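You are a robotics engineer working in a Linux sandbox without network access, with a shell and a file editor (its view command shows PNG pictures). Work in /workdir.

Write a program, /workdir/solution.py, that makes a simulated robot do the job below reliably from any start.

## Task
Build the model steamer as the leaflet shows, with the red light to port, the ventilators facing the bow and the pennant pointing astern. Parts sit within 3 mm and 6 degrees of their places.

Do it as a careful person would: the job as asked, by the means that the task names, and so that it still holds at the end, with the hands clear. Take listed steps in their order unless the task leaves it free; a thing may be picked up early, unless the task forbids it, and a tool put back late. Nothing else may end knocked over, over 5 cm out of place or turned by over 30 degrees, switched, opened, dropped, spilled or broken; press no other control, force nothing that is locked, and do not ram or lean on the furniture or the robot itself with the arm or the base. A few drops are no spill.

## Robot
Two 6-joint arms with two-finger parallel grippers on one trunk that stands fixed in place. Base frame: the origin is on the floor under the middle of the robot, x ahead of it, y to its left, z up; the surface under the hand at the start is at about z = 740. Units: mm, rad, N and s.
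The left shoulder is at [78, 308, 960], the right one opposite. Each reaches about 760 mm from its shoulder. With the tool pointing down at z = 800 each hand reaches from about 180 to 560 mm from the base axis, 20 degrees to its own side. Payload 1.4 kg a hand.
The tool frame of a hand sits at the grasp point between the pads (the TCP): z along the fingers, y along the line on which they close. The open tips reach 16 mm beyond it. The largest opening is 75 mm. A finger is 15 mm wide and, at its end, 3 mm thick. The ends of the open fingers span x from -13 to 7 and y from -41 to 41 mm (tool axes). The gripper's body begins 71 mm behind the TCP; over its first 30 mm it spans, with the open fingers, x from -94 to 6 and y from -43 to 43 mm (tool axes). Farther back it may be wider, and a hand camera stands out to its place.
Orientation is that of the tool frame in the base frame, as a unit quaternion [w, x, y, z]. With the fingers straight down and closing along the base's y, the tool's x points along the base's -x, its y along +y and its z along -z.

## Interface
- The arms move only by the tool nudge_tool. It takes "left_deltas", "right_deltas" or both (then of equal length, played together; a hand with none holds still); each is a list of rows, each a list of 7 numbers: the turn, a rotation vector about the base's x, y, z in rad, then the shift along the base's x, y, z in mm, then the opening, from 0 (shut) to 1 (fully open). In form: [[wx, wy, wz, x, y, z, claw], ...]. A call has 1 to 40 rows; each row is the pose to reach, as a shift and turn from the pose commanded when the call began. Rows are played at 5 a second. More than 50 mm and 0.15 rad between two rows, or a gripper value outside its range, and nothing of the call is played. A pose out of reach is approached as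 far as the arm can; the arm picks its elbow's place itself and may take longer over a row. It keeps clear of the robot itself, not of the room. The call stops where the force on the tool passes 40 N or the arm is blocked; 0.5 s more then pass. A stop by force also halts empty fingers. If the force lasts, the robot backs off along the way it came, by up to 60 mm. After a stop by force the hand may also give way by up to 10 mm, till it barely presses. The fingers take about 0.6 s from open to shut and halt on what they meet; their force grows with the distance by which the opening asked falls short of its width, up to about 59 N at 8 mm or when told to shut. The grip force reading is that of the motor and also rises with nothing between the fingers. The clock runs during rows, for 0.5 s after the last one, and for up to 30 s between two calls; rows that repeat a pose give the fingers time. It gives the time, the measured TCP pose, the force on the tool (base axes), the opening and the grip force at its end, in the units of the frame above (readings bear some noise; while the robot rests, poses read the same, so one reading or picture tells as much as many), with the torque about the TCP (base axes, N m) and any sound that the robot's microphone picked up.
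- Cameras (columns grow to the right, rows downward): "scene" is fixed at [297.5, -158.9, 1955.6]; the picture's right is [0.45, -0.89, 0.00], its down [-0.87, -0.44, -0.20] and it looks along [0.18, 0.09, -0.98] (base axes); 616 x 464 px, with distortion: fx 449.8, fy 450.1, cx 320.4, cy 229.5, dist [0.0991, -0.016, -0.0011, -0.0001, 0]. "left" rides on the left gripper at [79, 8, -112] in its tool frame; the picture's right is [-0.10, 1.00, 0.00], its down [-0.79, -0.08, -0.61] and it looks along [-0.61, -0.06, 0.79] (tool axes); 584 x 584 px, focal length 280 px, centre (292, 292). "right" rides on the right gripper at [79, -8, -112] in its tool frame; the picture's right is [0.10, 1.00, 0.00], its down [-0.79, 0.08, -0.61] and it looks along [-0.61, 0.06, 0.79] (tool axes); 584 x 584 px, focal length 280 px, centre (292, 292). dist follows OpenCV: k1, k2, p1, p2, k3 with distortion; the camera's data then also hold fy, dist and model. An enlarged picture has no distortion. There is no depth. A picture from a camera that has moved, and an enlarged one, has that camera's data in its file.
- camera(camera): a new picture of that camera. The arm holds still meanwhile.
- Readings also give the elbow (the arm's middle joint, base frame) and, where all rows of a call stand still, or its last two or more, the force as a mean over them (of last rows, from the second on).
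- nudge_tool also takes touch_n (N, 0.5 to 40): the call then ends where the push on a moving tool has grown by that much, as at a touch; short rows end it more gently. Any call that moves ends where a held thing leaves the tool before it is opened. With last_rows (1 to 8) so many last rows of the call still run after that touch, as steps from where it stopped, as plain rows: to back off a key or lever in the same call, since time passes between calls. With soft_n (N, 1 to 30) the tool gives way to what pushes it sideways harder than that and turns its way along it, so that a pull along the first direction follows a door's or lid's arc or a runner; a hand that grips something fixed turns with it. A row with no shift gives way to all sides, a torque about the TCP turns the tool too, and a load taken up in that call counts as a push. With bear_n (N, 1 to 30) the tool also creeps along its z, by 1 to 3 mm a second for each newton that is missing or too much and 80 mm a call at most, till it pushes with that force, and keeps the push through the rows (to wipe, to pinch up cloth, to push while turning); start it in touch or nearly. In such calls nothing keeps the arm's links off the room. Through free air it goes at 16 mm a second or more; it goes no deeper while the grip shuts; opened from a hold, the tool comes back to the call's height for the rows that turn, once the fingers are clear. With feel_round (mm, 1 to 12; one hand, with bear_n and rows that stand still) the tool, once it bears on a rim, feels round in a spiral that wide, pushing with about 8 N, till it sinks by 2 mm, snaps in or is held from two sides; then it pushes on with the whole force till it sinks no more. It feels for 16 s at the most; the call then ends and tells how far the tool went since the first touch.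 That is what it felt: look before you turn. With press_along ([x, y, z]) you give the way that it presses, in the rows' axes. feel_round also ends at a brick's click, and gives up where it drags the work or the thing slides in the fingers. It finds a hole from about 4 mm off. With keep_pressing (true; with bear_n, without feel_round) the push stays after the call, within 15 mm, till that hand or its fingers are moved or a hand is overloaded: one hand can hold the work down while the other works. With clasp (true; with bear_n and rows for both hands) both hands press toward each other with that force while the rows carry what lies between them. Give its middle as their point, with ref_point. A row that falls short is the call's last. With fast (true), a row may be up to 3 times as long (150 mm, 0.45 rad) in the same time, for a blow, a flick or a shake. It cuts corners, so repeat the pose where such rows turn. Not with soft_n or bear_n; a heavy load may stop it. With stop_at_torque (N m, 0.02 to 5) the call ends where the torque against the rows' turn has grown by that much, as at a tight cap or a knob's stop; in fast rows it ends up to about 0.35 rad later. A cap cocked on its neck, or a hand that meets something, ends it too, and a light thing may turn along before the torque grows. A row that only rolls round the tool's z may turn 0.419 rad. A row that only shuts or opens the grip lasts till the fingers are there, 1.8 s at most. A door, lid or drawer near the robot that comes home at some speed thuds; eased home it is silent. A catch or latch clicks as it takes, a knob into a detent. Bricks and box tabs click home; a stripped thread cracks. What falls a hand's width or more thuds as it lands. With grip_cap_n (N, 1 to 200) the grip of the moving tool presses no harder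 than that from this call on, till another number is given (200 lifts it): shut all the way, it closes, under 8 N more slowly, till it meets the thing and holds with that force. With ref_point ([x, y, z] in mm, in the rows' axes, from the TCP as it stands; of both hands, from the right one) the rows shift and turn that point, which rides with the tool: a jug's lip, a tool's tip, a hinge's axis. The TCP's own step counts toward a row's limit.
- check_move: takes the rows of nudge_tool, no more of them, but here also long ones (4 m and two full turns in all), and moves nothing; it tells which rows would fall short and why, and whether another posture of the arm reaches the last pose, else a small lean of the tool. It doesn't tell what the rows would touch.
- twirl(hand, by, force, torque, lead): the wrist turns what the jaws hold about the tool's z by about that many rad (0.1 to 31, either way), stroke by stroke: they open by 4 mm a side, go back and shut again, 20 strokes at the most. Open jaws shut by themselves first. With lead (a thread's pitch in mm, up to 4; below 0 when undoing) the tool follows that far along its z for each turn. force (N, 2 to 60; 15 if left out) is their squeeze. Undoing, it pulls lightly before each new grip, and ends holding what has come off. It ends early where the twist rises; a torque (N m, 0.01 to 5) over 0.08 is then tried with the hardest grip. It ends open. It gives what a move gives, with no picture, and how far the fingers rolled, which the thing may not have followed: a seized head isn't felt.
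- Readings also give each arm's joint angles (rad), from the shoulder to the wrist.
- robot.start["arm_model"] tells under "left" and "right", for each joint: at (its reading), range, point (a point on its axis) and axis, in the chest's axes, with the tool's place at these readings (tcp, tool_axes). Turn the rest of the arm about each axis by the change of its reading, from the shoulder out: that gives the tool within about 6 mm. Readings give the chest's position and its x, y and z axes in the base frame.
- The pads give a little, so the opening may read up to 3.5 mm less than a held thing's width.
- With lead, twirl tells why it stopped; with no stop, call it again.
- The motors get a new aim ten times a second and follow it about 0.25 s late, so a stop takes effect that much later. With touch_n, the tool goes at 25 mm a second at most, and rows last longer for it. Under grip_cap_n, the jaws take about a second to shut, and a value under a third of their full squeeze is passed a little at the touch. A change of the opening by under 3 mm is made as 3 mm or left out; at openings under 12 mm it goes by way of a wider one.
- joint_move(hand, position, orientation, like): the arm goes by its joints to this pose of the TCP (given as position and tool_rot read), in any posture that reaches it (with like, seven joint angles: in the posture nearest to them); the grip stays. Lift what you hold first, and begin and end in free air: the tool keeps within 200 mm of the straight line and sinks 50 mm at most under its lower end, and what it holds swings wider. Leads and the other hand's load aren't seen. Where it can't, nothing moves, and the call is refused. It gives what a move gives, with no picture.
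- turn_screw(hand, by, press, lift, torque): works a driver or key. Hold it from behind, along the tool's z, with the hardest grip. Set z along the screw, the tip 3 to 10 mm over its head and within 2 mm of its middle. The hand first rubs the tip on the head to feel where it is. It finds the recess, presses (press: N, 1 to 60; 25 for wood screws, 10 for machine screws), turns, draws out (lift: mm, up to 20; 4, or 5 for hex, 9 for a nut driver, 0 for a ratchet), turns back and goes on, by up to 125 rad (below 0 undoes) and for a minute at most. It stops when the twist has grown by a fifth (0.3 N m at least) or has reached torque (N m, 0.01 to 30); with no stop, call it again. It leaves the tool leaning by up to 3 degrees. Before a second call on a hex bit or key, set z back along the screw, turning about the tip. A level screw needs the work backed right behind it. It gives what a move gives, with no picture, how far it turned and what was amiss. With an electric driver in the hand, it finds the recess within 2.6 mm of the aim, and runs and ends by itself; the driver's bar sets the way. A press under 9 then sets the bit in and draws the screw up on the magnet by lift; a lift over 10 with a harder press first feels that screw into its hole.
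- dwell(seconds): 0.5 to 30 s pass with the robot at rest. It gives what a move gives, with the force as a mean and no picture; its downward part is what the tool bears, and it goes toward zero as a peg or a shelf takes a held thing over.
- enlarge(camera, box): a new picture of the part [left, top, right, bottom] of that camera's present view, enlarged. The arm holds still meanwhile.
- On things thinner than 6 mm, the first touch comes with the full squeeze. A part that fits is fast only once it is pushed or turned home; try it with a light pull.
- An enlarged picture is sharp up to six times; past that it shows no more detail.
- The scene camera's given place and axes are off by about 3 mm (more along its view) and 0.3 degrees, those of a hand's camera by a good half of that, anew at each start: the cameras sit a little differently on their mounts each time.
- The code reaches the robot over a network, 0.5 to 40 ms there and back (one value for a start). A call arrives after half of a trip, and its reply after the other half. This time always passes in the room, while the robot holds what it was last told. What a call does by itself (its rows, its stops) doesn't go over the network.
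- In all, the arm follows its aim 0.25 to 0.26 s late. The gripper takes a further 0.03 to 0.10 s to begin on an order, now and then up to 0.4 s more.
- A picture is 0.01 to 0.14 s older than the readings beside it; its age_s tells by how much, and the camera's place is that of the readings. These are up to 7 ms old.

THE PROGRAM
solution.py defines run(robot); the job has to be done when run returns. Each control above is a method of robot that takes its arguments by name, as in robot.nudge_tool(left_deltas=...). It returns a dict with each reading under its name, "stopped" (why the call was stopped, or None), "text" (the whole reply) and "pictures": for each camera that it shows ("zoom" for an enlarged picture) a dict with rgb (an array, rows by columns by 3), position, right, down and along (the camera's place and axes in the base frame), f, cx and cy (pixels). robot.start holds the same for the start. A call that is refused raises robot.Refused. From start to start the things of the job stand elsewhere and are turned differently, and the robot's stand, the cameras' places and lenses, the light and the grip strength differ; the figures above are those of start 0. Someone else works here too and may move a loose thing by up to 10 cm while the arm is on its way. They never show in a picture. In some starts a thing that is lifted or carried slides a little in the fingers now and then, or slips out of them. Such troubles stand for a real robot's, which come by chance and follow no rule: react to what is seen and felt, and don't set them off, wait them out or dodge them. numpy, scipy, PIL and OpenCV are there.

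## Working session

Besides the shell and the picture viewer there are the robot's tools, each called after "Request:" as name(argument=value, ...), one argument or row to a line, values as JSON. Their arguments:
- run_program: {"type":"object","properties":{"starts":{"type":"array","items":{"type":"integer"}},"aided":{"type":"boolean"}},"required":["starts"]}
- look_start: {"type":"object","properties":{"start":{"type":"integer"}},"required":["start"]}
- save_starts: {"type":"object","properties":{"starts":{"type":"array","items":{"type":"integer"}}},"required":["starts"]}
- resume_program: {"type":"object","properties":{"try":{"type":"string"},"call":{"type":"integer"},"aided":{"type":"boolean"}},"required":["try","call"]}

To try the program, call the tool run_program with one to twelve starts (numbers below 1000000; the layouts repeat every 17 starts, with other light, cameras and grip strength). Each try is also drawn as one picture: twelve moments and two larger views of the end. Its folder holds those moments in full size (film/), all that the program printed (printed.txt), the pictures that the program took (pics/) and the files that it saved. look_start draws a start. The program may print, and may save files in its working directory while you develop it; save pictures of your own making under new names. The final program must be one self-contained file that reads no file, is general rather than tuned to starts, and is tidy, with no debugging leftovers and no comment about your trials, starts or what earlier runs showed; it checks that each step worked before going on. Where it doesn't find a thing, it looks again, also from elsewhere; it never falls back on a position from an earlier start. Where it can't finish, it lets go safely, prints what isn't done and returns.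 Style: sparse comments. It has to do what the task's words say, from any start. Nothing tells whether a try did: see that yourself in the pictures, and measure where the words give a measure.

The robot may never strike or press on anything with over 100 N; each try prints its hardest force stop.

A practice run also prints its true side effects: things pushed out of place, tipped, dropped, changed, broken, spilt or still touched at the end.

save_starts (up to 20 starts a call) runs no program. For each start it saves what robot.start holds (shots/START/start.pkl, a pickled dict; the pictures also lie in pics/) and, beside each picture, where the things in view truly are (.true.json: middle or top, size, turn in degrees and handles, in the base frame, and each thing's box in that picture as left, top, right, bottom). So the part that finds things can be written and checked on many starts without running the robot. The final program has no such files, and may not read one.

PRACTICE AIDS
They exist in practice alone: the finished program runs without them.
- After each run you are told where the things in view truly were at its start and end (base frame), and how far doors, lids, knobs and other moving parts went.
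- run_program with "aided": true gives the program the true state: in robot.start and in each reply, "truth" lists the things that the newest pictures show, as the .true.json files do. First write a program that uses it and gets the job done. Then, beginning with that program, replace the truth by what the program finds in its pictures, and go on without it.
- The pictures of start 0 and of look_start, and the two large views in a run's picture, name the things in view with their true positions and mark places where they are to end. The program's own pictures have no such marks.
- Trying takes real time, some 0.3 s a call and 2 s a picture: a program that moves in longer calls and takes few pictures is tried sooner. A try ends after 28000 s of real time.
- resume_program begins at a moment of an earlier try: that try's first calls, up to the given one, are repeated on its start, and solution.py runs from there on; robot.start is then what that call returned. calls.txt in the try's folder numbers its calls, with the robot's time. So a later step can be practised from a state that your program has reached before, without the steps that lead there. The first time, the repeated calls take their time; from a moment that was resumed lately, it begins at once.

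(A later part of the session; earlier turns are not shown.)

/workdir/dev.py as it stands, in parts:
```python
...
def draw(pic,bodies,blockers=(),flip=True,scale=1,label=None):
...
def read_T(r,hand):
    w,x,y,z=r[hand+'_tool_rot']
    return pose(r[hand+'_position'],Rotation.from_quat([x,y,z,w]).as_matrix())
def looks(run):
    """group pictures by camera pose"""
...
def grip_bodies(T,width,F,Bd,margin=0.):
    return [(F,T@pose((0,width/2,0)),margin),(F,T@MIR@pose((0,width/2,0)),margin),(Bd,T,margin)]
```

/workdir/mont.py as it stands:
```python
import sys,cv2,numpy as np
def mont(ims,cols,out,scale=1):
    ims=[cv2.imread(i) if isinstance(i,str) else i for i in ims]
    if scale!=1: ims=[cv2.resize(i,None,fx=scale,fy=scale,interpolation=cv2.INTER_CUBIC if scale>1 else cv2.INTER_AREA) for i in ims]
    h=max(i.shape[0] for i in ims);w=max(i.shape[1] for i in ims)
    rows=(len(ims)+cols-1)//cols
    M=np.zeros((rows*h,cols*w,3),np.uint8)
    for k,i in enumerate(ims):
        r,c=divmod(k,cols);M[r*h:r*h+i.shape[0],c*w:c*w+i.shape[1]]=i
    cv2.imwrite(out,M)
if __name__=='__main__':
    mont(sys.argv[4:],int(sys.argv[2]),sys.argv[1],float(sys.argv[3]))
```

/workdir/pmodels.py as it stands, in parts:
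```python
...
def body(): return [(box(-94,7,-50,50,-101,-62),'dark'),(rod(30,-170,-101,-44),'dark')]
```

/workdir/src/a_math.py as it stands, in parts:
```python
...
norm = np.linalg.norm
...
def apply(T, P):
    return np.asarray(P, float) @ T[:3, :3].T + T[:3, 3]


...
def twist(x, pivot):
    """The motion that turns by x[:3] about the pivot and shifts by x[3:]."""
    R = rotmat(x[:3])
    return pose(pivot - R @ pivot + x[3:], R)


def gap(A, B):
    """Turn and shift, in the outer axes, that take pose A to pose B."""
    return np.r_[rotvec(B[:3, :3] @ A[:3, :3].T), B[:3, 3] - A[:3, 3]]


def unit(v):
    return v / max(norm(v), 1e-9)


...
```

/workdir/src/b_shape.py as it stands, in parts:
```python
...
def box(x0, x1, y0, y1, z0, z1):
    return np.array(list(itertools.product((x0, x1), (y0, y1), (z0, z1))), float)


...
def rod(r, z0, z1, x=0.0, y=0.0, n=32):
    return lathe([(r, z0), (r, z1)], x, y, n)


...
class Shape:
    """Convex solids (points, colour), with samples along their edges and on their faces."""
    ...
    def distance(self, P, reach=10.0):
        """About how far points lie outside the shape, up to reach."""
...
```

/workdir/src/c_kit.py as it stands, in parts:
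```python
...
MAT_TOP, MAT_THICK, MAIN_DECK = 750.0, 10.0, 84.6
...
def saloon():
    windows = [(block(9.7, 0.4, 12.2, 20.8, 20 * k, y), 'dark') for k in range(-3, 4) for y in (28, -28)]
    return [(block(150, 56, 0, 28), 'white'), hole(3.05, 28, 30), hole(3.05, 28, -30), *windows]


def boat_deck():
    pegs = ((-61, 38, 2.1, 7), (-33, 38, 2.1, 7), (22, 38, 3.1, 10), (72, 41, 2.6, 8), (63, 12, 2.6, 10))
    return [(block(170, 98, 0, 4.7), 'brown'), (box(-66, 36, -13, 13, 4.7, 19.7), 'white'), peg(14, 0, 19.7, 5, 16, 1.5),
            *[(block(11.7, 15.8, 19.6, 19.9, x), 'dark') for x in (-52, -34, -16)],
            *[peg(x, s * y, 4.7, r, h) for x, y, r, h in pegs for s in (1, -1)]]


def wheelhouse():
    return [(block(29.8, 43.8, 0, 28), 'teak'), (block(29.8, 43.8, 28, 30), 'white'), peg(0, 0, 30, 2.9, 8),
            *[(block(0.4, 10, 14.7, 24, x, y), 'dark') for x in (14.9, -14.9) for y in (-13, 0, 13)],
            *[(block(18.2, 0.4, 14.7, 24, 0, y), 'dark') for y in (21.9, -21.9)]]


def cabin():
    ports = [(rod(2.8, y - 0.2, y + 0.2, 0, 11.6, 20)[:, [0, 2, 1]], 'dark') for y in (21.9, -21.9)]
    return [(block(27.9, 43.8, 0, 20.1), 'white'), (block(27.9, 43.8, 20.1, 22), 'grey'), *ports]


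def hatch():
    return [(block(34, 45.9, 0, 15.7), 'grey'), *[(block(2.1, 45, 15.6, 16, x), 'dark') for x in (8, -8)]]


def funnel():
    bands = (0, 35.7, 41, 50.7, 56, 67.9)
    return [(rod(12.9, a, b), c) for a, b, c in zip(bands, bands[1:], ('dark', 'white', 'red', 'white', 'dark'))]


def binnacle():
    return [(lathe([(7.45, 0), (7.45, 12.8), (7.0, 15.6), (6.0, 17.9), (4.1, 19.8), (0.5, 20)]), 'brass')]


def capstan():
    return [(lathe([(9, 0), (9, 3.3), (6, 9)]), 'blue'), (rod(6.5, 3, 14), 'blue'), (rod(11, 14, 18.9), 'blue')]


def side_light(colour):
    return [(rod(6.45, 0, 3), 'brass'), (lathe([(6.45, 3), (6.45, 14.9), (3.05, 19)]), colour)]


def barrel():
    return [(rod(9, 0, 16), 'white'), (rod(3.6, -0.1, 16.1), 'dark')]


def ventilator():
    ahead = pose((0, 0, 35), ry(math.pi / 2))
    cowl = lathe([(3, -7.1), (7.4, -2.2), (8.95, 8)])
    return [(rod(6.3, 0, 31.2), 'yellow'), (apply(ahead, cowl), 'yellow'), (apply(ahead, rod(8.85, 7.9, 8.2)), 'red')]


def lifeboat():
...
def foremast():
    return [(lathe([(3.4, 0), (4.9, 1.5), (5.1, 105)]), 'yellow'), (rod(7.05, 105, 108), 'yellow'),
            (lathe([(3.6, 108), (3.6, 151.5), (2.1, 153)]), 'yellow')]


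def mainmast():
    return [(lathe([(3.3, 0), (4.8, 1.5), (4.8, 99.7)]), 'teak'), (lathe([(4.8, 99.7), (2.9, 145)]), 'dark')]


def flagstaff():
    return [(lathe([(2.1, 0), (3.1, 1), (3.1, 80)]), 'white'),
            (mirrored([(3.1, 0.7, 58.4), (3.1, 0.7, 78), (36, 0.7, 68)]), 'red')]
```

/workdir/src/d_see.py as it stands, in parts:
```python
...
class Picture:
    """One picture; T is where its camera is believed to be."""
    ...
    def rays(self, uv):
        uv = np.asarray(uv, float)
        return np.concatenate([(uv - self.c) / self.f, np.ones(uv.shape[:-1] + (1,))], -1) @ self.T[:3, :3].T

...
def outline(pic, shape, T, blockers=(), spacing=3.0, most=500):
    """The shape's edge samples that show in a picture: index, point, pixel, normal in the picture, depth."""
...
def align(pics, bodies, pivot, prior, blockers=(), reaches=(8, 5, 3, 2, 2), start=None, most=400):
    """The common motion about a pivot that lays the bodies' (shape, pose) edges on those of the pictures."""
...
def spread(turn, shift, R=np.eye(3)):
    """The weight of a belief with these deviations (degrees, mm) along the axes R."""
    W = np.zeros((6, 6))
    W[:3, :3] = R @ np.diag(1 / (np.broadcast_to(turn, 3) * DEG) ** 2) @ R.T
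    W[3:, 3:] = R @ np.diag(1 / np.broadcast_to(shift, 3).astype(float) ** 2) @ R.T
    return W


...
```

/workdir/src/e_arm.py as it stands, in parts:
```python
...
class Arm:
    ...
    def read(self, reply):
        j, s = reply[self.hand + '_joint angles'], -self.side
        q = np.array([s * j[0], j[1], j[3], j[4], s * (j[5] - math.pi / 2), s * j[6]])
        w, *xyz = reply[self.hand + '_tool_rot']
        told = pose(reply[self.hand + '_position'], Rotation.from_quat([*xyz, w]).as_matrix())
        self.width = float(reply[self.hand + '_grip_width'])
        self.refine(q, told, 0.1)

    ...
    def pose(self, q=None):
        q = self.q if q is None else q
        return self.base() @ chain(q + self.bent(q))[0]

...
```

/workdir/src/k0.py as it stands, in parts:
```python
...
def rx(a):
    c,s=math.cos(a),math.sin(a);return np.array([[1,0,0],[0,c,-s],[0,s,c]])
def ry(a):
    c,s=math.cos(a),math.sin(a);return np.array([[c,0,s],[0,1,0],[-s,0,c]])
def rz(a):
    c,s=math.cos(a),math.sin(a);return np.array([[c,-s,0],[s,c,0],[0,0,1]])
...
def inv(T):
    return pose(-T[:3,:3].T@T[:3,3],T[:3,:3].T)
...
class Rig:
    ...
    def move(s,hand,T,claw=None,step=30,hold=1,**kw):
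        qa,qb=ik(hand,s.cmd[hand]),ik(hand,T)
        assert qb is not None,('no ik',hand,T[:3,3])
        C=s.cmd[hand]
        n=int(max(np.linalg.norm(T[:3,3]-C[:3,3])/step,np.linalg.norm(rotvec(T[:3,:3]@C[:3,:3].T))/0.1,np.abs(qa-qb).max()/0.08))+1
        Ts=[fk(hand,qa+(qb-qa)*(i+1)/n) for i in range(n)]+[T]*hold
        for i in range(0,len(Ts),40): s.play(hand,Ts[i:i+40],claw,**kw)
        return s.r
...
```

View /workdir/v/a.png

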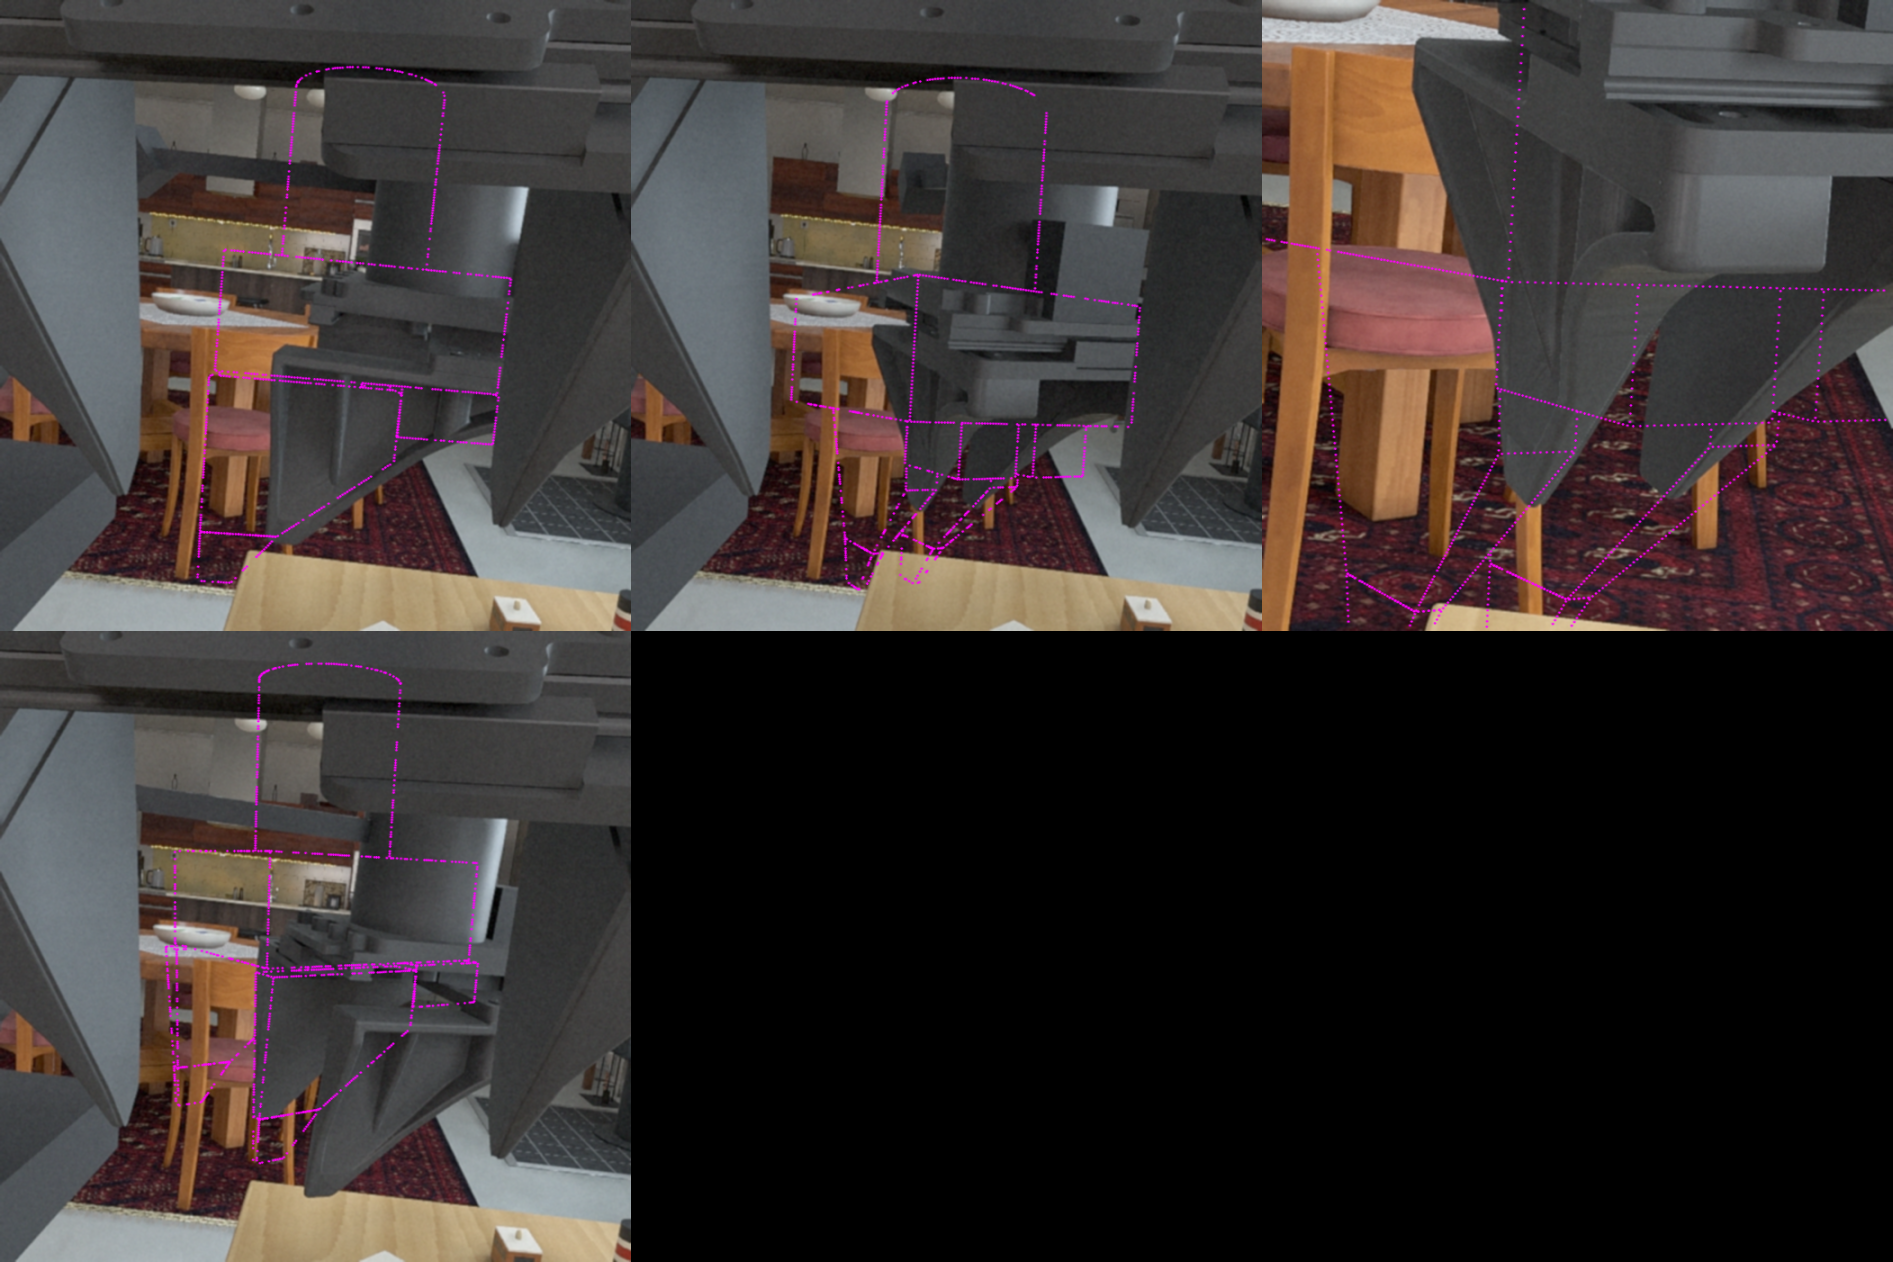

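```bash
cd /workdir && cat > t19.py <<'E'
from dev import *
L=looks('runs/006_start0')
def finger():
    tip=[(x,y,16) for x in(6.7,-5.2) for y in(0,2.9)]
    knee=[(x,y,-2.6) for x in(7.0,-20.2) for y in(0,5.5)]
    root=[(7.5,0,-58),(7.5,24,-58),(-58,0,-58),(-58,24,-58),(-58,0,-34),(-58,16,-34)]
    return [(np.array(tip+knee),'dark'),(np.array(knee+root),'dark'),(box(-92,-58,0,24,-60,-43),'dark')]
F=Shape(finger());B=Shape([(box(-94,6,-43,43,-90,-60),'dark'),(rod(29,-140,-90,-44),'dark')])
ims=[]
for l in L:
    n=int(os.path.basename(l.pics[0].file)[:3])
    if l.cam=='right' and 17<=n<=56:
        T=read_T(l.r,'left');w=l.r['left_grip_width']
        bs=[(s,t) for s,t,_ in grip_bodies(T,w,F,B)]
        pic=l.pics[1]
        u=583-np.array({17:(250,497),34:(263,465),51:(283,520)}[n])
        cands=[apply(T,(6.7,s*(w/2+2),16)) for s in(1,-1)]
        P=min(cands,key=lambda p:norm(p-pic.T[:3,3]))
        a=unit(P-pic.T[:3,3]);b=unit(pic.rays(u))
        m=twist(np.r_[np.cross(a,b),0,0,0],pic.T[:3,3]);x=gap(pose(T[:3,3]),m@pose(T[:3,3]))
        pic2=l.pics[3]
        f=align([pic,pic2],bs[:2],P,spread(4,[1,10,1]),reaches=(8,5,3,2),start=None) if 0 else None
        bs=[(s,m@t) for s,t in bs]
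        f=align([pic,pic2],bs[:2],apply(m,P),spread(3,[1,8,1]),reaches=(12,8,5,3,2))
        print(n,w,f.support,gap(pose(P),f.move@pose(P))*[57,57,57,1,1,1])
        bs=[(s,f.move@t) for s,t in bs]
        ims.append(draw(pic,bs,scale=1.2));ims.append(draw(pic2,bs,scale=1.2))
mont(ims[0::2]+ims[1::2],3,'v/a.png',.9)
E
python3 t19.py
```

```text
17 75.0 0.20526760555049628 [ 0.21 -0.34  2.24 -0.55 -4.05  0.3 ]
34 22.8 0.21364772647935487 [ 0.22  0.07 -0.53 -0.44 -8.22  1.67]
51 75.0 0.15471292549097926 [-0.19  1.35  1.16  0.39 -1.33  0.98]
```

View /workdir/v/a.png

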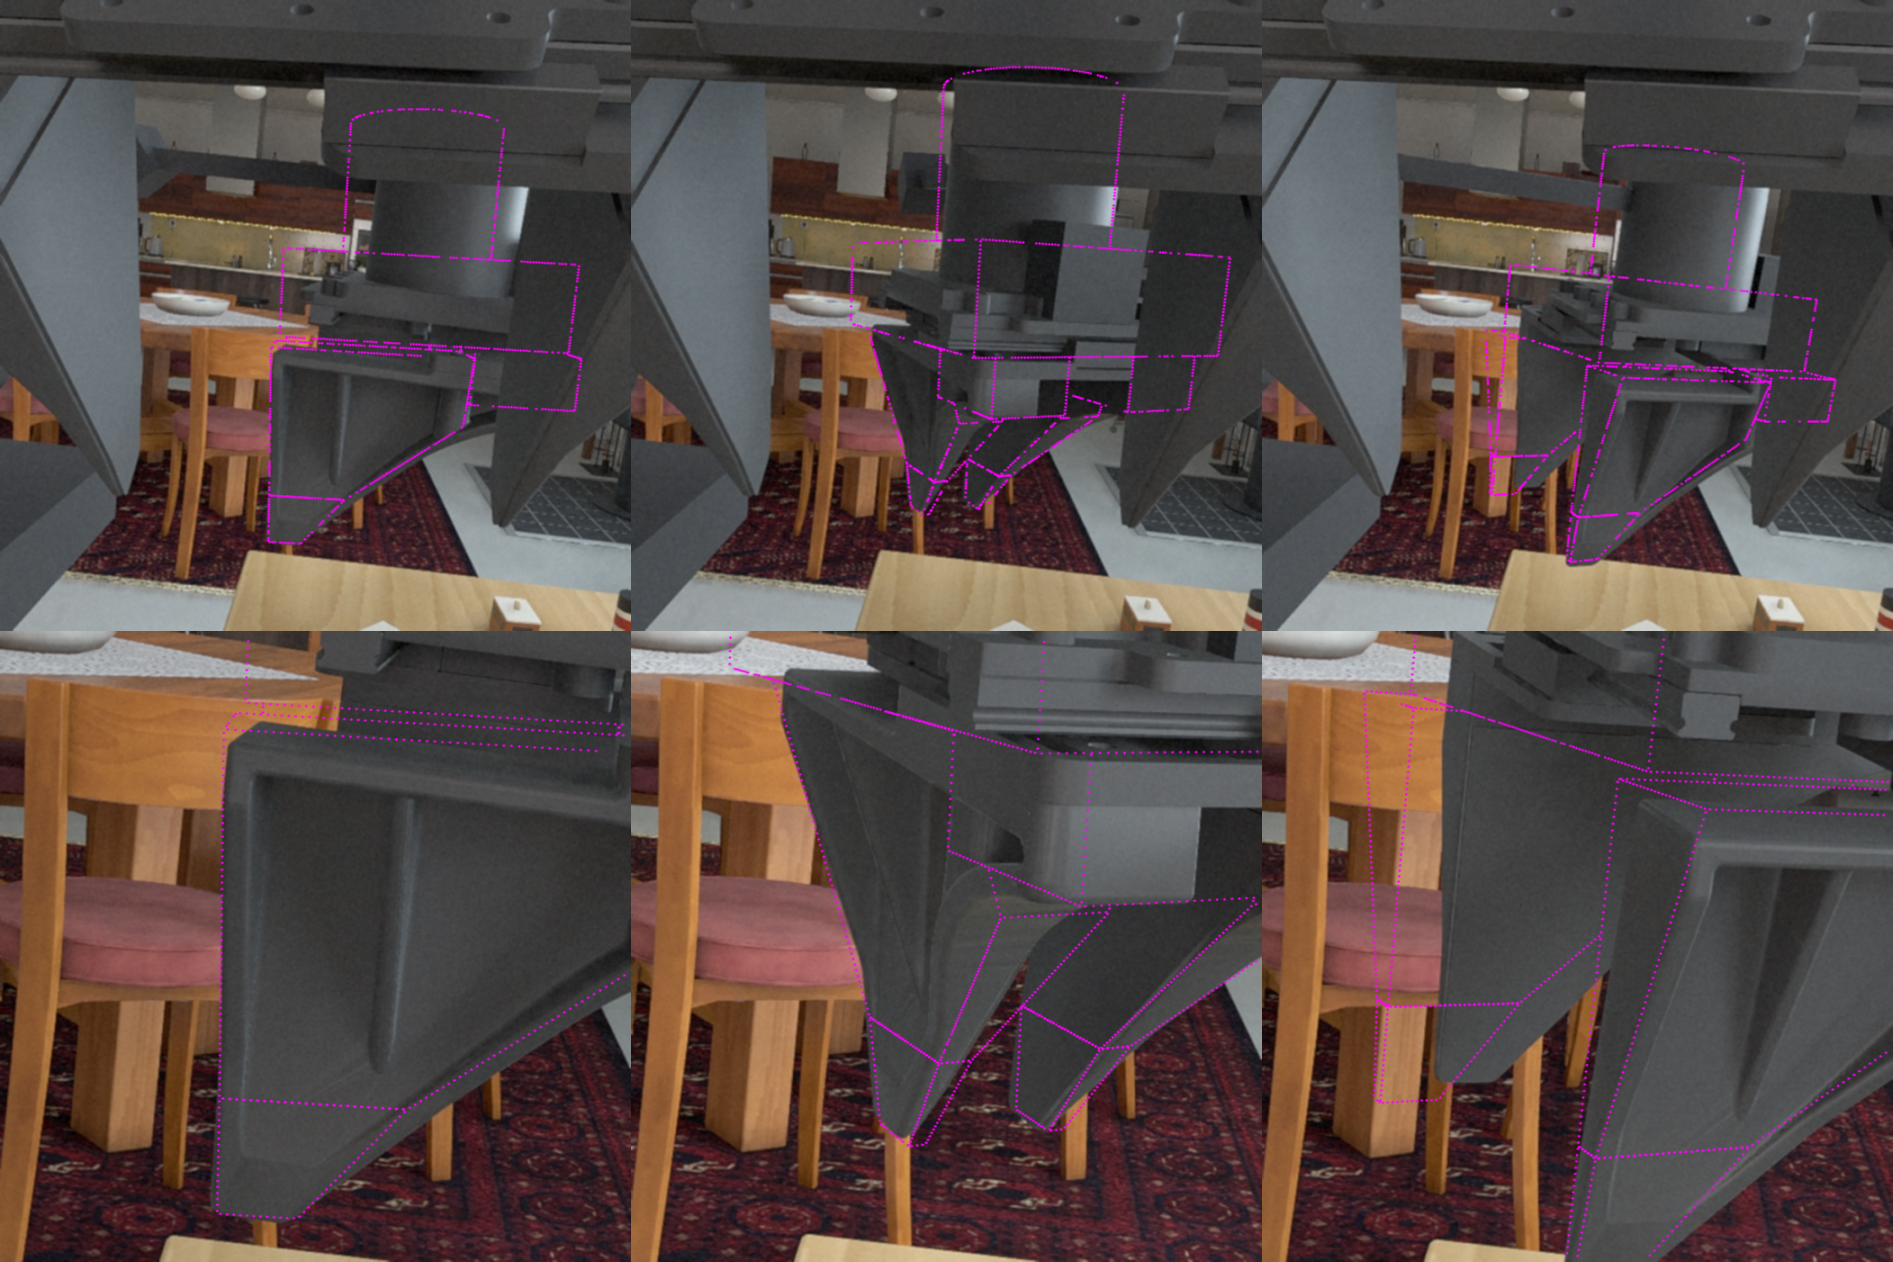

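```bash
cd /workdir && python3 mont.py v/a.png 3 1 runs/006_start0/pics/009_zoom.png runs/006_start3/pics/009_zoom.png runs/006_start8/pics/009_zoom.png runs/006_start0/pics/010_zoom.png runs/006_start3/pics/010_zoom.png runs/006_start8/pics/010_zoom.png; python3 - <<'E'
import json
for s in range(17):
    c=json.load(open(f'/workdir/shots/{s}/pics/000_scene.json'));print(s,c['position'],c['along'],c['f'],c.get('dist'))
print(open('/workdir/runs/006_start0/pics/009_zoom.json').read())
E
```

```text
0 [297.5, -158.9, 1955.6] [0.1811, 0.0913, -0.9792] 449.8 [0.0991, -0.016, -0.0011, -0.0001, 0]
1 [262.2, -108.3, 1993.4] [0.2257, 0.073, -0.9715] 460.9 [0.0991, -0.016, -0.0011, -0.0001, 0]
2 [107.5, -1058.3, 1803.8] [0.3222, 0.6545, -0.6839] 602.9 [0.0991, -0.016, -0.0011, -0.0001, 0]
3 [338.8, -973.9, 1453.4] [0.2075, 0.8017, -0.5605] 547.8 [0.0991, -0.016, -0.0011, -0.0001, 0]
4 [-146.3, 1224.3, 1335.7] [0.5108, -0.7925, -0.3332] 623.4 [0.0991, -0.016, -0.0011, -0.0001, 0]
5 [-324.8, 645.6, 1905.0] [0.545, -0.458, -0.7023] 623.4 [0.0991, -0.016, -0.0011, -0.0001, 0]
6 [-38.4, -229.8, 2253.8] [0.3839, 0.1213, -0.9154] 623.4 [0.0991, -0.016, -0.0011, -0.0001, 0]
7 [-20.9, -362.3, 2272.1] [0.3237, 0.1686, -0.931] 608.0 [0.0991, -0.016, -0.0011, -0.0001, 0]
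8 [156.5, 149.3, 1936.0] [0.2945, -0.1359, -0.9459] 417.9 [0.0991, -0.016, -0.0011, -0.0001, 0]
9 [-61.6, 130.7, 2248.5] [0.411, -0.0971, -0.9065] 623.4 [0.0991, -0.016, -0.0011, -0.0001, 0]
10 [120.9, -204.0, 1896.6] [0.3972, 0.1539, -0.9047] 564.7 [0.0991, -0.016, -0.0011, -0.0001, 0]
11 [-40.3, -952.0, 1782.9] [0.4545, 0.6234, -0.6362] 623.4 [0.0991, -0.016, -0.0011, -0.0001, 0]
12 [166.8, -250.7, 2261.0] [0.2564, 0.1883, -0.9481] 623.4 [0.0991, -0.016, -0.0011, -0.0001, 0]
13 [26.1, -326.1, 2273.5] [0.3131, 0.1632, -0.9356] 623.4 [0.0991, -0.016, -0.0011, -0.0001, 0]
14 [-55.4, 404.1, 1741.6] [0.4532, -0.4018, -0.7957] 508.3 [0.0991, -0.016, -0.0011, -0.0001, 0]
15 [-13.3, -1103.1, 2276.4] [0.27, 0.5855, -0.7644] 623.4 [0.0991, -0.016, -0.0011, -0.0001, 0]
16 [105.8, -297.3, 1961.0] [0.3201, 0.1527, -0.935] 467.5 [0.0991, -0.016, -0.0011, -0.0001, 0]
{"position": [297.5, -158.9, 1955.6], "right": [0.4502, -0.8929, 0.0], "down": [-0.8744, -0.4409, -0.2028], "along": [0.1811, 0.0913, -0.9792], "f": 1500.3, "cx": 539.3, "cy": 293.6, "age_s": 0.101}
```

View /workdir/v/a.png

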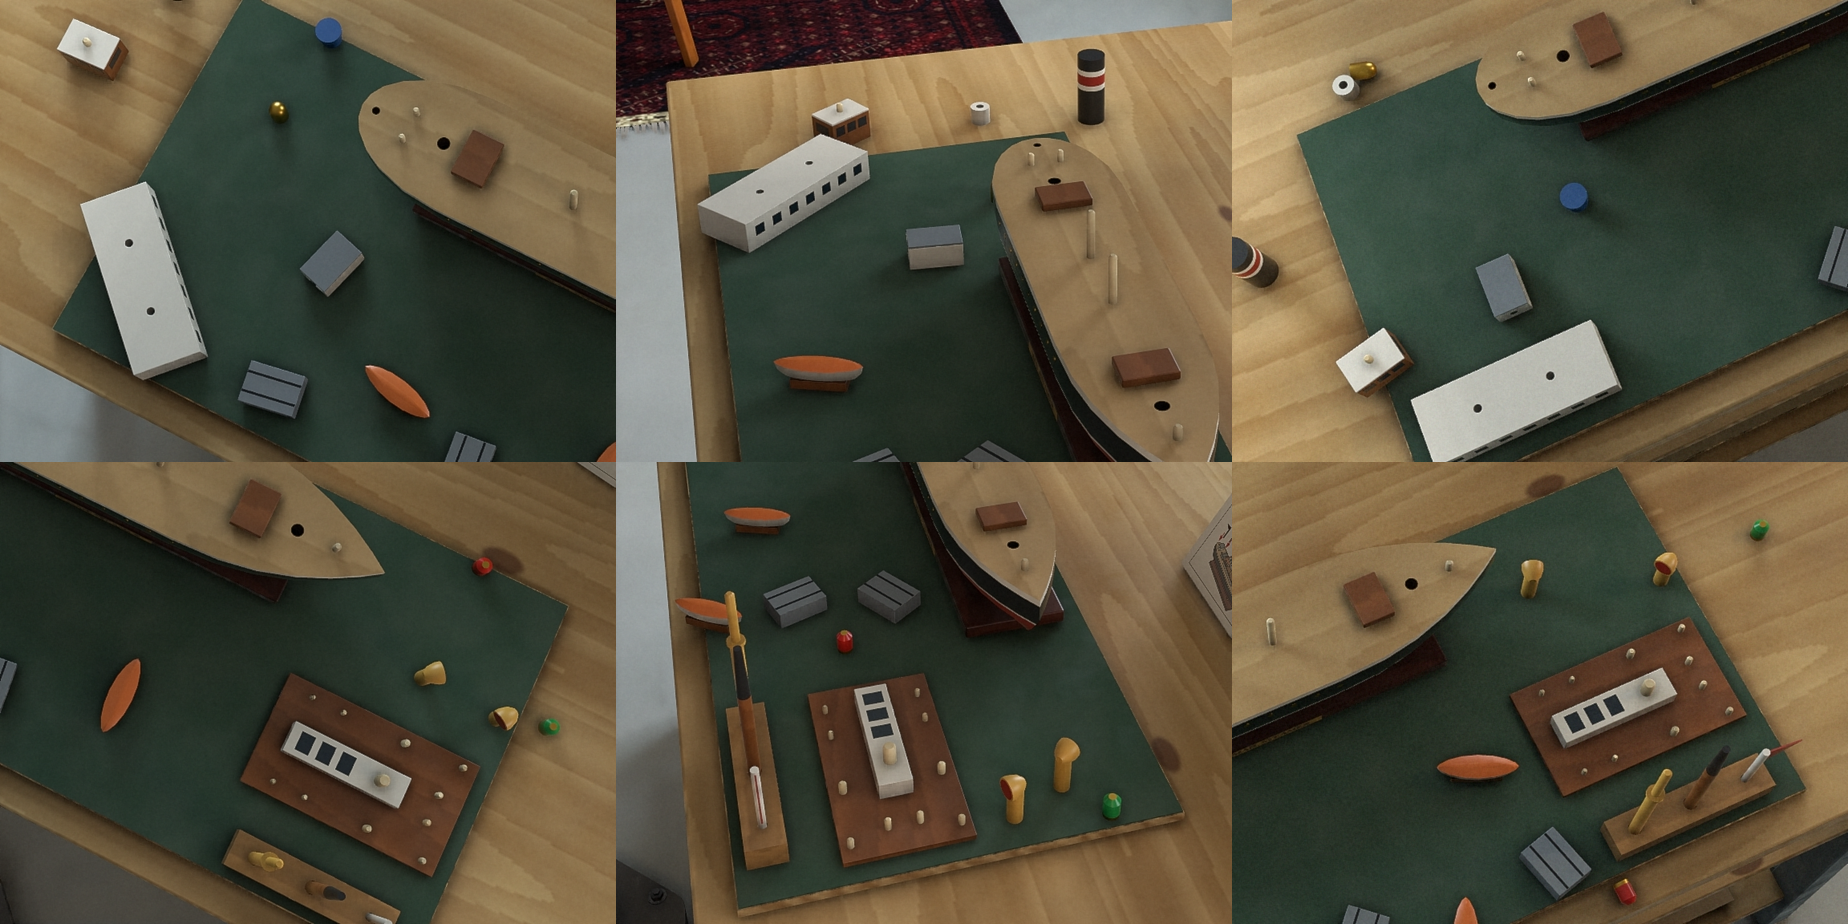

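```bash
cd /workdir && python3 - <<'E'
s=open('src/c_kit.py').read()
s+='''

class Kind:
    """A sort of part: its shape, the turns that leave it the same, its ways of lying and where to pinch it."""

    def __init__(self, solids, order, step, pinch_at, pinch_turns=(0,), leans=(0,), pegs_apart=0.0):
        self.shape, self.round, self.pegs_apart = Shape(solids, step), order > 2, pegs_apart
        self.same = np.array([pose(R=rz(2 * math.pi * k / order)) for k in range(order)])
        self.pinch_at, self.pinch_turns, self.leans = np.array(pinch_at, float), pinch_turns, leans
        volumes = [ConvexHull(points).volume for points in self.shape.solids]
        self.mass_centre = np.average(self.shape.boxes.mean(1), 0, volumes)
        self.rests = self.find_rests()

    def find_rests(self):
        """The poses in which it lies still on a level top, upright first."""
        points, rests, downs = self.shape.points - self.mass_centre, [np.eye(4)], [-UP]
        facets = ConvexHull(points).equations
        for *down, depth in facets[np.argsort(-facets[:, 3])]:
            R = Rotation.align_vectors([-UP], [down])[0].as_matrix()
            rocked = [rz(k * math.pi / 4) @ (0.03, 0, -1) @ R for k in range(8)]
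            steady = min((points @ unit(d)).max() for d in rocked) > -depth - 0.01
            if steady and (self.same[:, :3, :3] @ down @ np.transpose(downs)).max() < 0.9:
                downs.append(down)
                rests.append(pose((*-(R @ self.mass_centre)[:2], -(self.shape.points @ R[2]).min()), R))
        return rests


def make_kinds():
    def axis(*heights):
        return [(0, 0, z) for z in heights]
    square, around = (0, 90), range(0, 360, 15)
    return {
        'saloon': Kind(saloon(), 2, 1.5, [(x, 0, 16) for x in (-25, 0, 25)], (0,), (0, 7, -7, 14, -14, 20, -20), 60),
        'boat deck': Kind(boat_deck(), 1, 1.2, [(14, 0, 27), (-15, 0, 13), (5, 0, 13)], around, (0,), 60),
        'funnel': Kind(funnel(), 24, 0.8, axis(25, 36, 48, 58)),
        'wheelhouse': Kind(wheelhouse(), 2, 0.7, axis(15, 21), square, (0,), 24),
        'lifeboat': Kind(lifeboat(), 2, 0.7, axis(13, 16), square, (0, 10, -10, 20, -20, 30, -30, 40, -40), 28),
        'ventilator': Kind(ventilator(), 1, 0.5, axis(14, 20, 34), around),
        'binnacle': Kind(binnacle(), 24, 0.4, axis(8, 11)),
        'green light': Kind(side_light('green'), 24, 0.4, axis(8, 11)),
        'red light': Kind(side_light('red'), 24, 0.4, axis(8, 11)),
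        'capstan': Kind(capstan(), 24, 0.5, axis(12, 16)),
        'stern cabin': Kind(cabin(), 2, 0.7, axis(11, 15), square, (0,), 24),
        'hatch cover': Kind(hatch(), 2, 0.7, axis(9, 12), square, (0,), 40),
        'flagstaff': Kind(flagstaff(), 1, 0.5, axis(36, 46, 72), around),
        'mainmast': Kind(mainmast(), 24, 0.7, axis(42, 55, 70, 90)),
        'foremast': Kind(foremast(), 24, 0.7, axis(42, 55, 70, 90, 130)),
        'lamp': Kind(barrel(), 24, 0.4, axis(8, 11)),
    }


# The leaflet's order: the part, what carries it, its place there, its turn, and how far it slides home.
LEAFLET = [
    ('saloon', None, (-5, 0, MAIN_DECK), 0, 39.5),
    ('boat deck', None, (0, 0, MAIN_DECK + 28), 0, 11.5),
    ('funnel', 'boat deck', (14, 0, 19.7), 0, 16),
    ('wheelhouse', 'boat deck', (63, 0, 4.7), 0, 10),
    ('lifeboat', 'boat deck', (-47, 38, 4.7), 0, 7),
    ('lifeboat', 'boat deck', (-47, -38, 4.7), 0, 7),
    ('ventilator', 'boat deck', (22, 38, 4.7), 0, 10),
    ('ventilator', 'boat deck', (22, -38, 4.7), 0, 10),
    ('binnacle', 'wheelhouse', (0, 0, 30), 0, 8),
    ('red light', 'boat deck', (72, 41, 4.7), 0, 8),
    ('green light', 'boat deck', (72, -41, 4.7), 0, 8),
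    ('capstan', None, (178, 0, MAIN_DECK), 0, 10.3),
    ('stern cabin', None, (-178, 0, MAIN_DECK), 0, 8.3),
    ('hatch cover', None, (-118, 0, MAIN_DECK), 0, 6.6),
    ('hatch cover', None, (108, 0, MAIN_DECK), 0, 6.6),
    ('flagstaff', None, (-208, 0, MAIN_DECK - 16), 180, 16),
    ('mainmast', None, (-148, 0, MAIN_DECK - 20), 0, 20),
    ('foremast', None, (145, 0, MAIN_DECK - 20), 0, 20),
    ('lamp', 'foremast', (0, 0, 108), 0, 45),
]
'''
open('src/c_kit.py','w').write(s)
E
cat > src/f_hand.py <<'E'


# ---------------------------------------------------------------- the hand, free space and grasps


def thinned(points, cell):
    return points[np.unique(np.floor(points / cell), axis=0, return_index=True)[1]]


class Hand:
    """The gripper's shape in tool axes."""

    def __init__(self):
        tip = [(x, y, 16) for x in (6.7, -5.2) for y in (0, 2.9)]
        knee = [(x, y, -2.6) for x in (7.1, -22) for y in (0, 4.8)]
        root = [(x, y, z) for x, z, thick in ((8, -57, 24), (-60, -57, 24), (-60, -31, 16)) for y in (0, thick)]
        solids = [np.array(tip + knee), np.array(knee + root), box(-92, -58, 0, 24, -60, -41)]
        self.fingers = [Shape([(s * (1, side, 1), 'dark') for s in solids], 1.2) for side in (1, -1)]
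        palm = [(box(-94, 6, -43, 43, -101, -57), 'dark'), (rod(31, -200, -101, -44, 0, 12), 'dark')]
        self.palm = Shape(palm, 2.5)
        self.body = Shape([*palm, (box(70, 102, -24, 24, -138, -106), 'dark'), (box(-14, 72, -12, 12, -132, -116), 'dark')], 2.5)
        finger = np.vstack([self.fingers[0].points, self.fingers[0].edge, self.fingers[0].skin])
        low = finger[:, 2] > -8
        self.tip = thinned(finger[low], 3.0)
        self.finger = np.vstack([self.tip, thinned(finger[~low], 8.0)])
        self.rest = thinned(np.vstack([self.body.points, self.body.edge, self.body.skin]), 14.0)

    def points(self, width):
        finger = self.finger + (0, width / 2, 0)
        return np.vstack([finger, finger * (1, -1, 1), self.rest])

    def corners(self, width):
        finger = self.fingers[0].points + (0, width / 2, 0)
        return np.vstack([finger, finger * (1, -1, 1), self.body.points])

    def bodies(self, T, width, margin=0.0):
        fingers = [(f, T @ pose((0, s * width / 2, 0)), margin) for f, s in zip(self.fingers, (1, -1))]
        return [*fingers, (self.palm, T, margin)]

    @staticmethod
    def pad_depth(x, z):
        """How far inside the outline of a finger a point lies."""
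        return np.minimum(np.minimum(6.9 - x, 16 - z), np.minimum(0.74 * (x + 5.2) - 0.67 * (z - 16),
                                                                  0.61 * (x + 22) - 0.79 * (z + 2.6)))


class Room:
    """The heights of all that stands on the table, also swollen by several margins."""

    CELL, CORNER, SIZE = 1.5, np.array([60.0, -800.0]), (720, 1066)
    SWELL = (1, 2, 3, 5, 8, 13)

    def __init__(self, bodies):
        heights = np.full(self.SIZE, MAT_TOP - MAT_THICK, np.float32)
        for shape, T in bodies:
            for points, planes in zip(shape.solids, shape.planes):
                self.add(heights, apply(T, points), planes @ inv(T))
        self.heights, self.levels = heights, []
        for more in np.diff((0, *self.SWELL)):
            y, x = np.mgrid[-more:more + 1, -more:more + 1]
            heights = cv2.dilate(heights, (np.hypot(x, y) < more + 0.5).astype(np.uint8))
            self.levels.append(heights.ravel())

    def add(self, heights, points, planes):
        low = np.clip((points[:, :2].min(0) - self.CORNER) / self.CELL - 1, 0, self.SIZE).astype(int)
        high = np.clip((points[:, :2].max(0) - self.CORNER) / self.CELL + 2, 0, self.SIZE).astype(int)
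        x, y = (self.CORNER[k] + self.CELL * np.arange(low[k], high[k]) for k in (0, 1))
        top, bottom = np.full((len(x), len(y)), points[:, 2].max()), -np.inf
        for a, b, c, d in planes:
            z = (0.4 * math.hypot(a, b) - d - a * x[:, None] - b * y) / (c if abs(c) > 1e-4 else 1e-4)
            top, bottom = (np.minimum(top, z), bottom) if c > -1e-4 else (top, np.maximum(bottom, z))
        patch = heights[low[0]:high[0], low[1]:high[1]]
        patch[:] = np.maximum(patch, np.where(top >= bottom, top, 0))

    def cells(self, P):
        i = np.clip((P[..., 0] - self.CORNER[0]) / self.CELL + 0.5, 0, self.SIZE[0] - 1).astype(np.int32)
        j = np.clip((P[..., 1] - self.CORNER[1]) / self.CELL + 0.5, 0, self.SIZE[1] - 1).astype(np.int32)
        return i * self.SIZE[1] + j

    def clearance(self, Ts, points, steep=1.0):
        """The free margin around points carried at each pose, up to 19.5 mm; room beneath counts steep times."""
        out = np.empty(len(Ts))
        points = points.astype(np.float32)
        for first in range(0, len(Ts), 200):
            T = Ts[first:first + 200].astype(np.float32)
            P = points @ T[:, :3, :3].transpose(0, 2, 1) + T[:, None, :3, 3]
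            cells = self.cells(P)
            out[first:first + 200] = np.max([np.minimum(n * self.CELL, steep * (P[..., 2] - level[cells]).min(1))
                                             for n, level in zip(self.SWELL, self.levels)], 0)
        return out


class Grasps:
    """All the sound ways to pinch a kind of part: tool pose in the part's axes, width and a cost for flimsiness."""

    SEATS = np.array([(0.5, 0, 12), (0, 0, 8.5), (-1.5, 0, 4), (-4, 0, -2)])

    def __init__(self, kind, hand):
        shape = kind.shape
        surface = np.vstack([shape.edge, shape.skin])
        surface = thinned(surface, max(0.8, shape.radius / 45))
        found = []
        for turn, lean, pitch in itertools.product(kind.pinch_turns, kind.leans, range(-104, 105, 8)):
            R = rz(turn * DEG) @ rx(lean * DEG) @ ry(math.pi - pitch * DEG)
            turned = surface @ R
            for anchor, seat in itertools.product(kind.pinch_at, self.SEATS):
                origin = anchor @ R - seat
                grasp = self.judge(turned - origin, kind.mass_centre @ R - origin, hand)
                if grasp:
                    middle, width, cost = grasp
                    found.append((pose(R @ (origin + (0, middle, 0)), R), width, cost + abs(lean) / 20))
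        self.T, self.width, self.cost = (np.array(column) for column in zip(*found))

    @staticmethod
    def judge(P, mass_centre, hand):
        depth = hand.pad_depth(P[:, 0], P[:, 2])
        inner, near = P[depth > 1.0], P[depth > -2.5]
        if len(inner) < 10:
            return None
        low, high = inner[:, 1].min(), inner[:, 1].max()
        middle, width = (low + high) / 2, high - low
        if width > 68 or near[:, 1].min() < low - 1.2 or near[:, 1].max() > high + 1.2:
            return None
        behind = P[P[:, 2] < -36] - (0, middle, 0)
        if len(behind) and hand.body.distance(behind[::3], 6.0).min() < 6:
            return None
        one, other = inner[inner[:, 1] < low + 0.5][:, ::2], inner[inner[:, 1] > high - 0.5][:, ::2]
        apart = np.maximum(np.maximum(one.min(0) - other.max(0), other.min(0) - one.max(0)), 0)
        skew = norm(apart) / width
        if skew > 0.3:
            return None
        patch = norm(one.std(0)) + norm(other.std(0))
        contact = (one.mean(0) + other.mean(0)) / 2
        overhang = norm(contact - mass_centre[::2])
        margin = hand.pad_depth(*contact)
        return middle, width, 6 * skew + (3 + overhang / 8) / (1 + patch) + 2 * max(0, 1 - margin / 5) + max(0, width - 60) / 6
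E
cat > dev.py <<'E'
import sys,json,pickle,glob,os,time
import numpy as np
from types import SimpleNamespace as NS
np.set_printoptions(suppress=True,precision=2,linewidth=190)
for f in sorted(glob.glob('src/[a-j]_*.py')): exec(compile(open(f).read(),f,'exec'))
from mont import mont
def loaddata(f):
    d=json.load(open(f.replace('.png','.json')));d['rgb']=cv2.imread(f)[...,::-1];return d
def loadpic(f):
    p=Picture(loaddata(f));p.file=f;return p
def draw(pic,bodies,blockers=(),flip=True,scale=1,label=None):
    im=(255*(np.clip(pic.rgb[...,::-1],0,255)/255.)**.75).astype('u1').copy()
    if scale!=1: im=cv2.resize(im,None,fx=scale,fy=scale,interpolation=cv2.INTER_CUBIC)
    bs=[(b[0],b[1],0.0) for b in bodies]
    for k,(s,T,_) in enumerate(bs):
        _,P,uv,n,d=outline(pic,s,T,[*bs[:k],*bs[k+1:],*blockers],spacing=4/scale,most=2500)
        for u in uv: cv2.circle(im,tuple(np.round(((u+.5)*scale-.5)*16).astype(int)),12,(255,0,255),-1,cv2.LINE_AA,4)
    if flip: im=im[::-1,::-1].copy()
    if label: cv2.putText(im,label,(5,22),0,.7,(0,255,255),2)
    return im
E
cat > t20.py <<'E'
from dev import *
t=time.time();K=make_kinds();H=Hand();print(time.time()-t,len(H.points(20)),len(H.tip),len(H.rest))
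for n,k in K.items():
    t=time.time();g=Grasps(k,H)
    print(n,len(g.T),'cost',np.percentile(g.cost,[0,25,50,100]),'w',np.unique(g.width.round()),'t %.1f'%(time.time()-t),'rests',[tuple((-r[2,:3]).round(2).tolist()) for r in k.rests])
E
python3 t20.py
```

```text
1.2068092823028564 1038 136 374
saloon 1235 cost [0.14 0.93 1.66 4.48] w [56. 58. 59. 60. 61. 62.] t 0.5 rests [(-0.0, -0.0, -1.0), (0.0, -0.0, 1.0), (-0.0, -1.0, -0.0), (-1.0, -0.0, -0.0)]
boat deck 211 cost [ 0.15  0.99  1.07 10.  ] w [10. 26. 27. 55. 57. 58. 62.] t 1.0 rests [(-0.0, -0.0, -1.0), (-0.2, -0.0, 0.98), (-0.04, -0.51, 0.86), (-0.04, 0.51, 0.86)]
funnel 432 cost [0.1  0.25 0.4  1.45] w [26.] t 0.1 rests [(-0.0, -0.0, -1.0), (0.96, -0.29, 0.0), (0.0, -0.0, 1.0)]
wheelhouse 432 cost [0.14 0.18 0.22 0.41] w [30. 44.] t 0.1 rests [(-0.0, -0.0, -1.0), (1.0, -0.0, -0.0), (0.52, -0.0, 0.86), (0.0, 0.37, 0.93), (0.0, 1.0, -0.0)]
lifeboat 2347 cost [0.43 1.34 2.66 5.83] w [19. 20. 21. 22. 23. 24. 25. 53. 56. 61. 62. 63. 64. 65. 66.] t 0.7 rests [(-0.0, -0.0, -1.0), (-0.0, -0.98, -0.22), (0.0, 0.36, 0.93)]
ventilator 6381 cost [0.23 0.88 1.1  4.38] w [13. 14. 15. 16. 17. 18. 19.] t 1.4 rests [(-0.0, -0.0, -1.0), (-0.67, -0.74, -0.02), (-0.67, 0.74, -0.02), (-1.0, -0.0, -0.02), (-0.15, 0.99, -0.04), (-0.15, -0.99, -0.04), (1.0, -0.01, -0.07), (0.29, -0.95, -0.13), (0.29, 0.95, -0.13)]
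binnacle 216 cost [0.32 0.32 0.39 1.36] w [15.] t 0.0 rests [(-0.0, -0.0, -1.0), (-0.29, 0.96, -0.0), (0.0, -0.0, 1.0)]
green light 216 cost [0.3  0.31 0.36 1.28] w [13.] t 0.0 rests [(-0.0, -0.0, -1.0), (0.88, 0.47, 0.0), (0.77, 0.08, 0.64), (0.0, -0.0, 1.0)]
red light 216 cost [0.3  0.31 0.36 1.28] w [13.] t 0.0 rests [(-0.0, -0.0, -1.0), (0.88, 0.47, 0.0), (0.77, 0.08, 0.64), (0.0, -0.0, 1.0)]
capstan 216 cost [0.64 0.64 0.64 2.67] w [22.] t 0.0 rests [(-0.0, -0.0, -1.0), (0.0, -0.0, 1.0), (-0.29, -0.95, -0.14)]
stern cabin 432 cost [0.14 0.18 0.22 0.51] w [28. 44.] t 0.1 rests [(-0.0, -0.0, -1.0), (0.0, -0.0, 1.0), (1.0, -0.0, -0.0), (-0.0, -1.0, -0.0)]
hatch cover 432 cost [0.14 0.18 0.22 0.92] w [34. 46.] t 0.1 rests [(-0.0, -0.0, -1.0), (0.0, -0.0, 1.0), (1.0, -0.0, -0.0), (-0.0, -1.0, -0.0)]
flagstaff 3872 cost [0.1  0.32 0.55 3.32] w [ 6.  7.  8.  9. 10. 11. 21. 22. 29. 34. 37. 38. 39.] t 1.0 rests [(-0.0, -0.0, -1.0), (0.07, 1.0, -0.0), (0.07, -1.0, -0.0), (-0.47, 0.88, -0.0), (-0.47, -0.88, -0.0), (-0.88, 0.47, -0.0), (-0.88, -0.47, -0.0), (0.72, 0.59, -0.35), (0.72, -0.59, -0.35), (0.89, -0.09, -0.44), (0.34, -0.1, 0.93)]
mainmast 328 cost [0.12 0.34 0.49 1.75] w [10.] t 0.1 rests [(-0.0, -0.0, -1.0), (0.88, -0.47, 0.0), (0.0, -0.0, 1.0)]
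foremast 384 cost [0.13 0.45 0.76 9.27] w [ 7. 10. 12. 13. 14.] t 0.1 rests [(-0.0, -0.0, -1.0), (0.96, 0.29, -0.02), (0.0, -0.0, 1.0)]
lamp 216 cost [0.26 0.27 0.36 1.21] w [18.] t 0.0 rests [(-0.0, -0.0, -1.0), (0.0, -0.0, 1.0), (0.77, 0.63, -0.0)]
```

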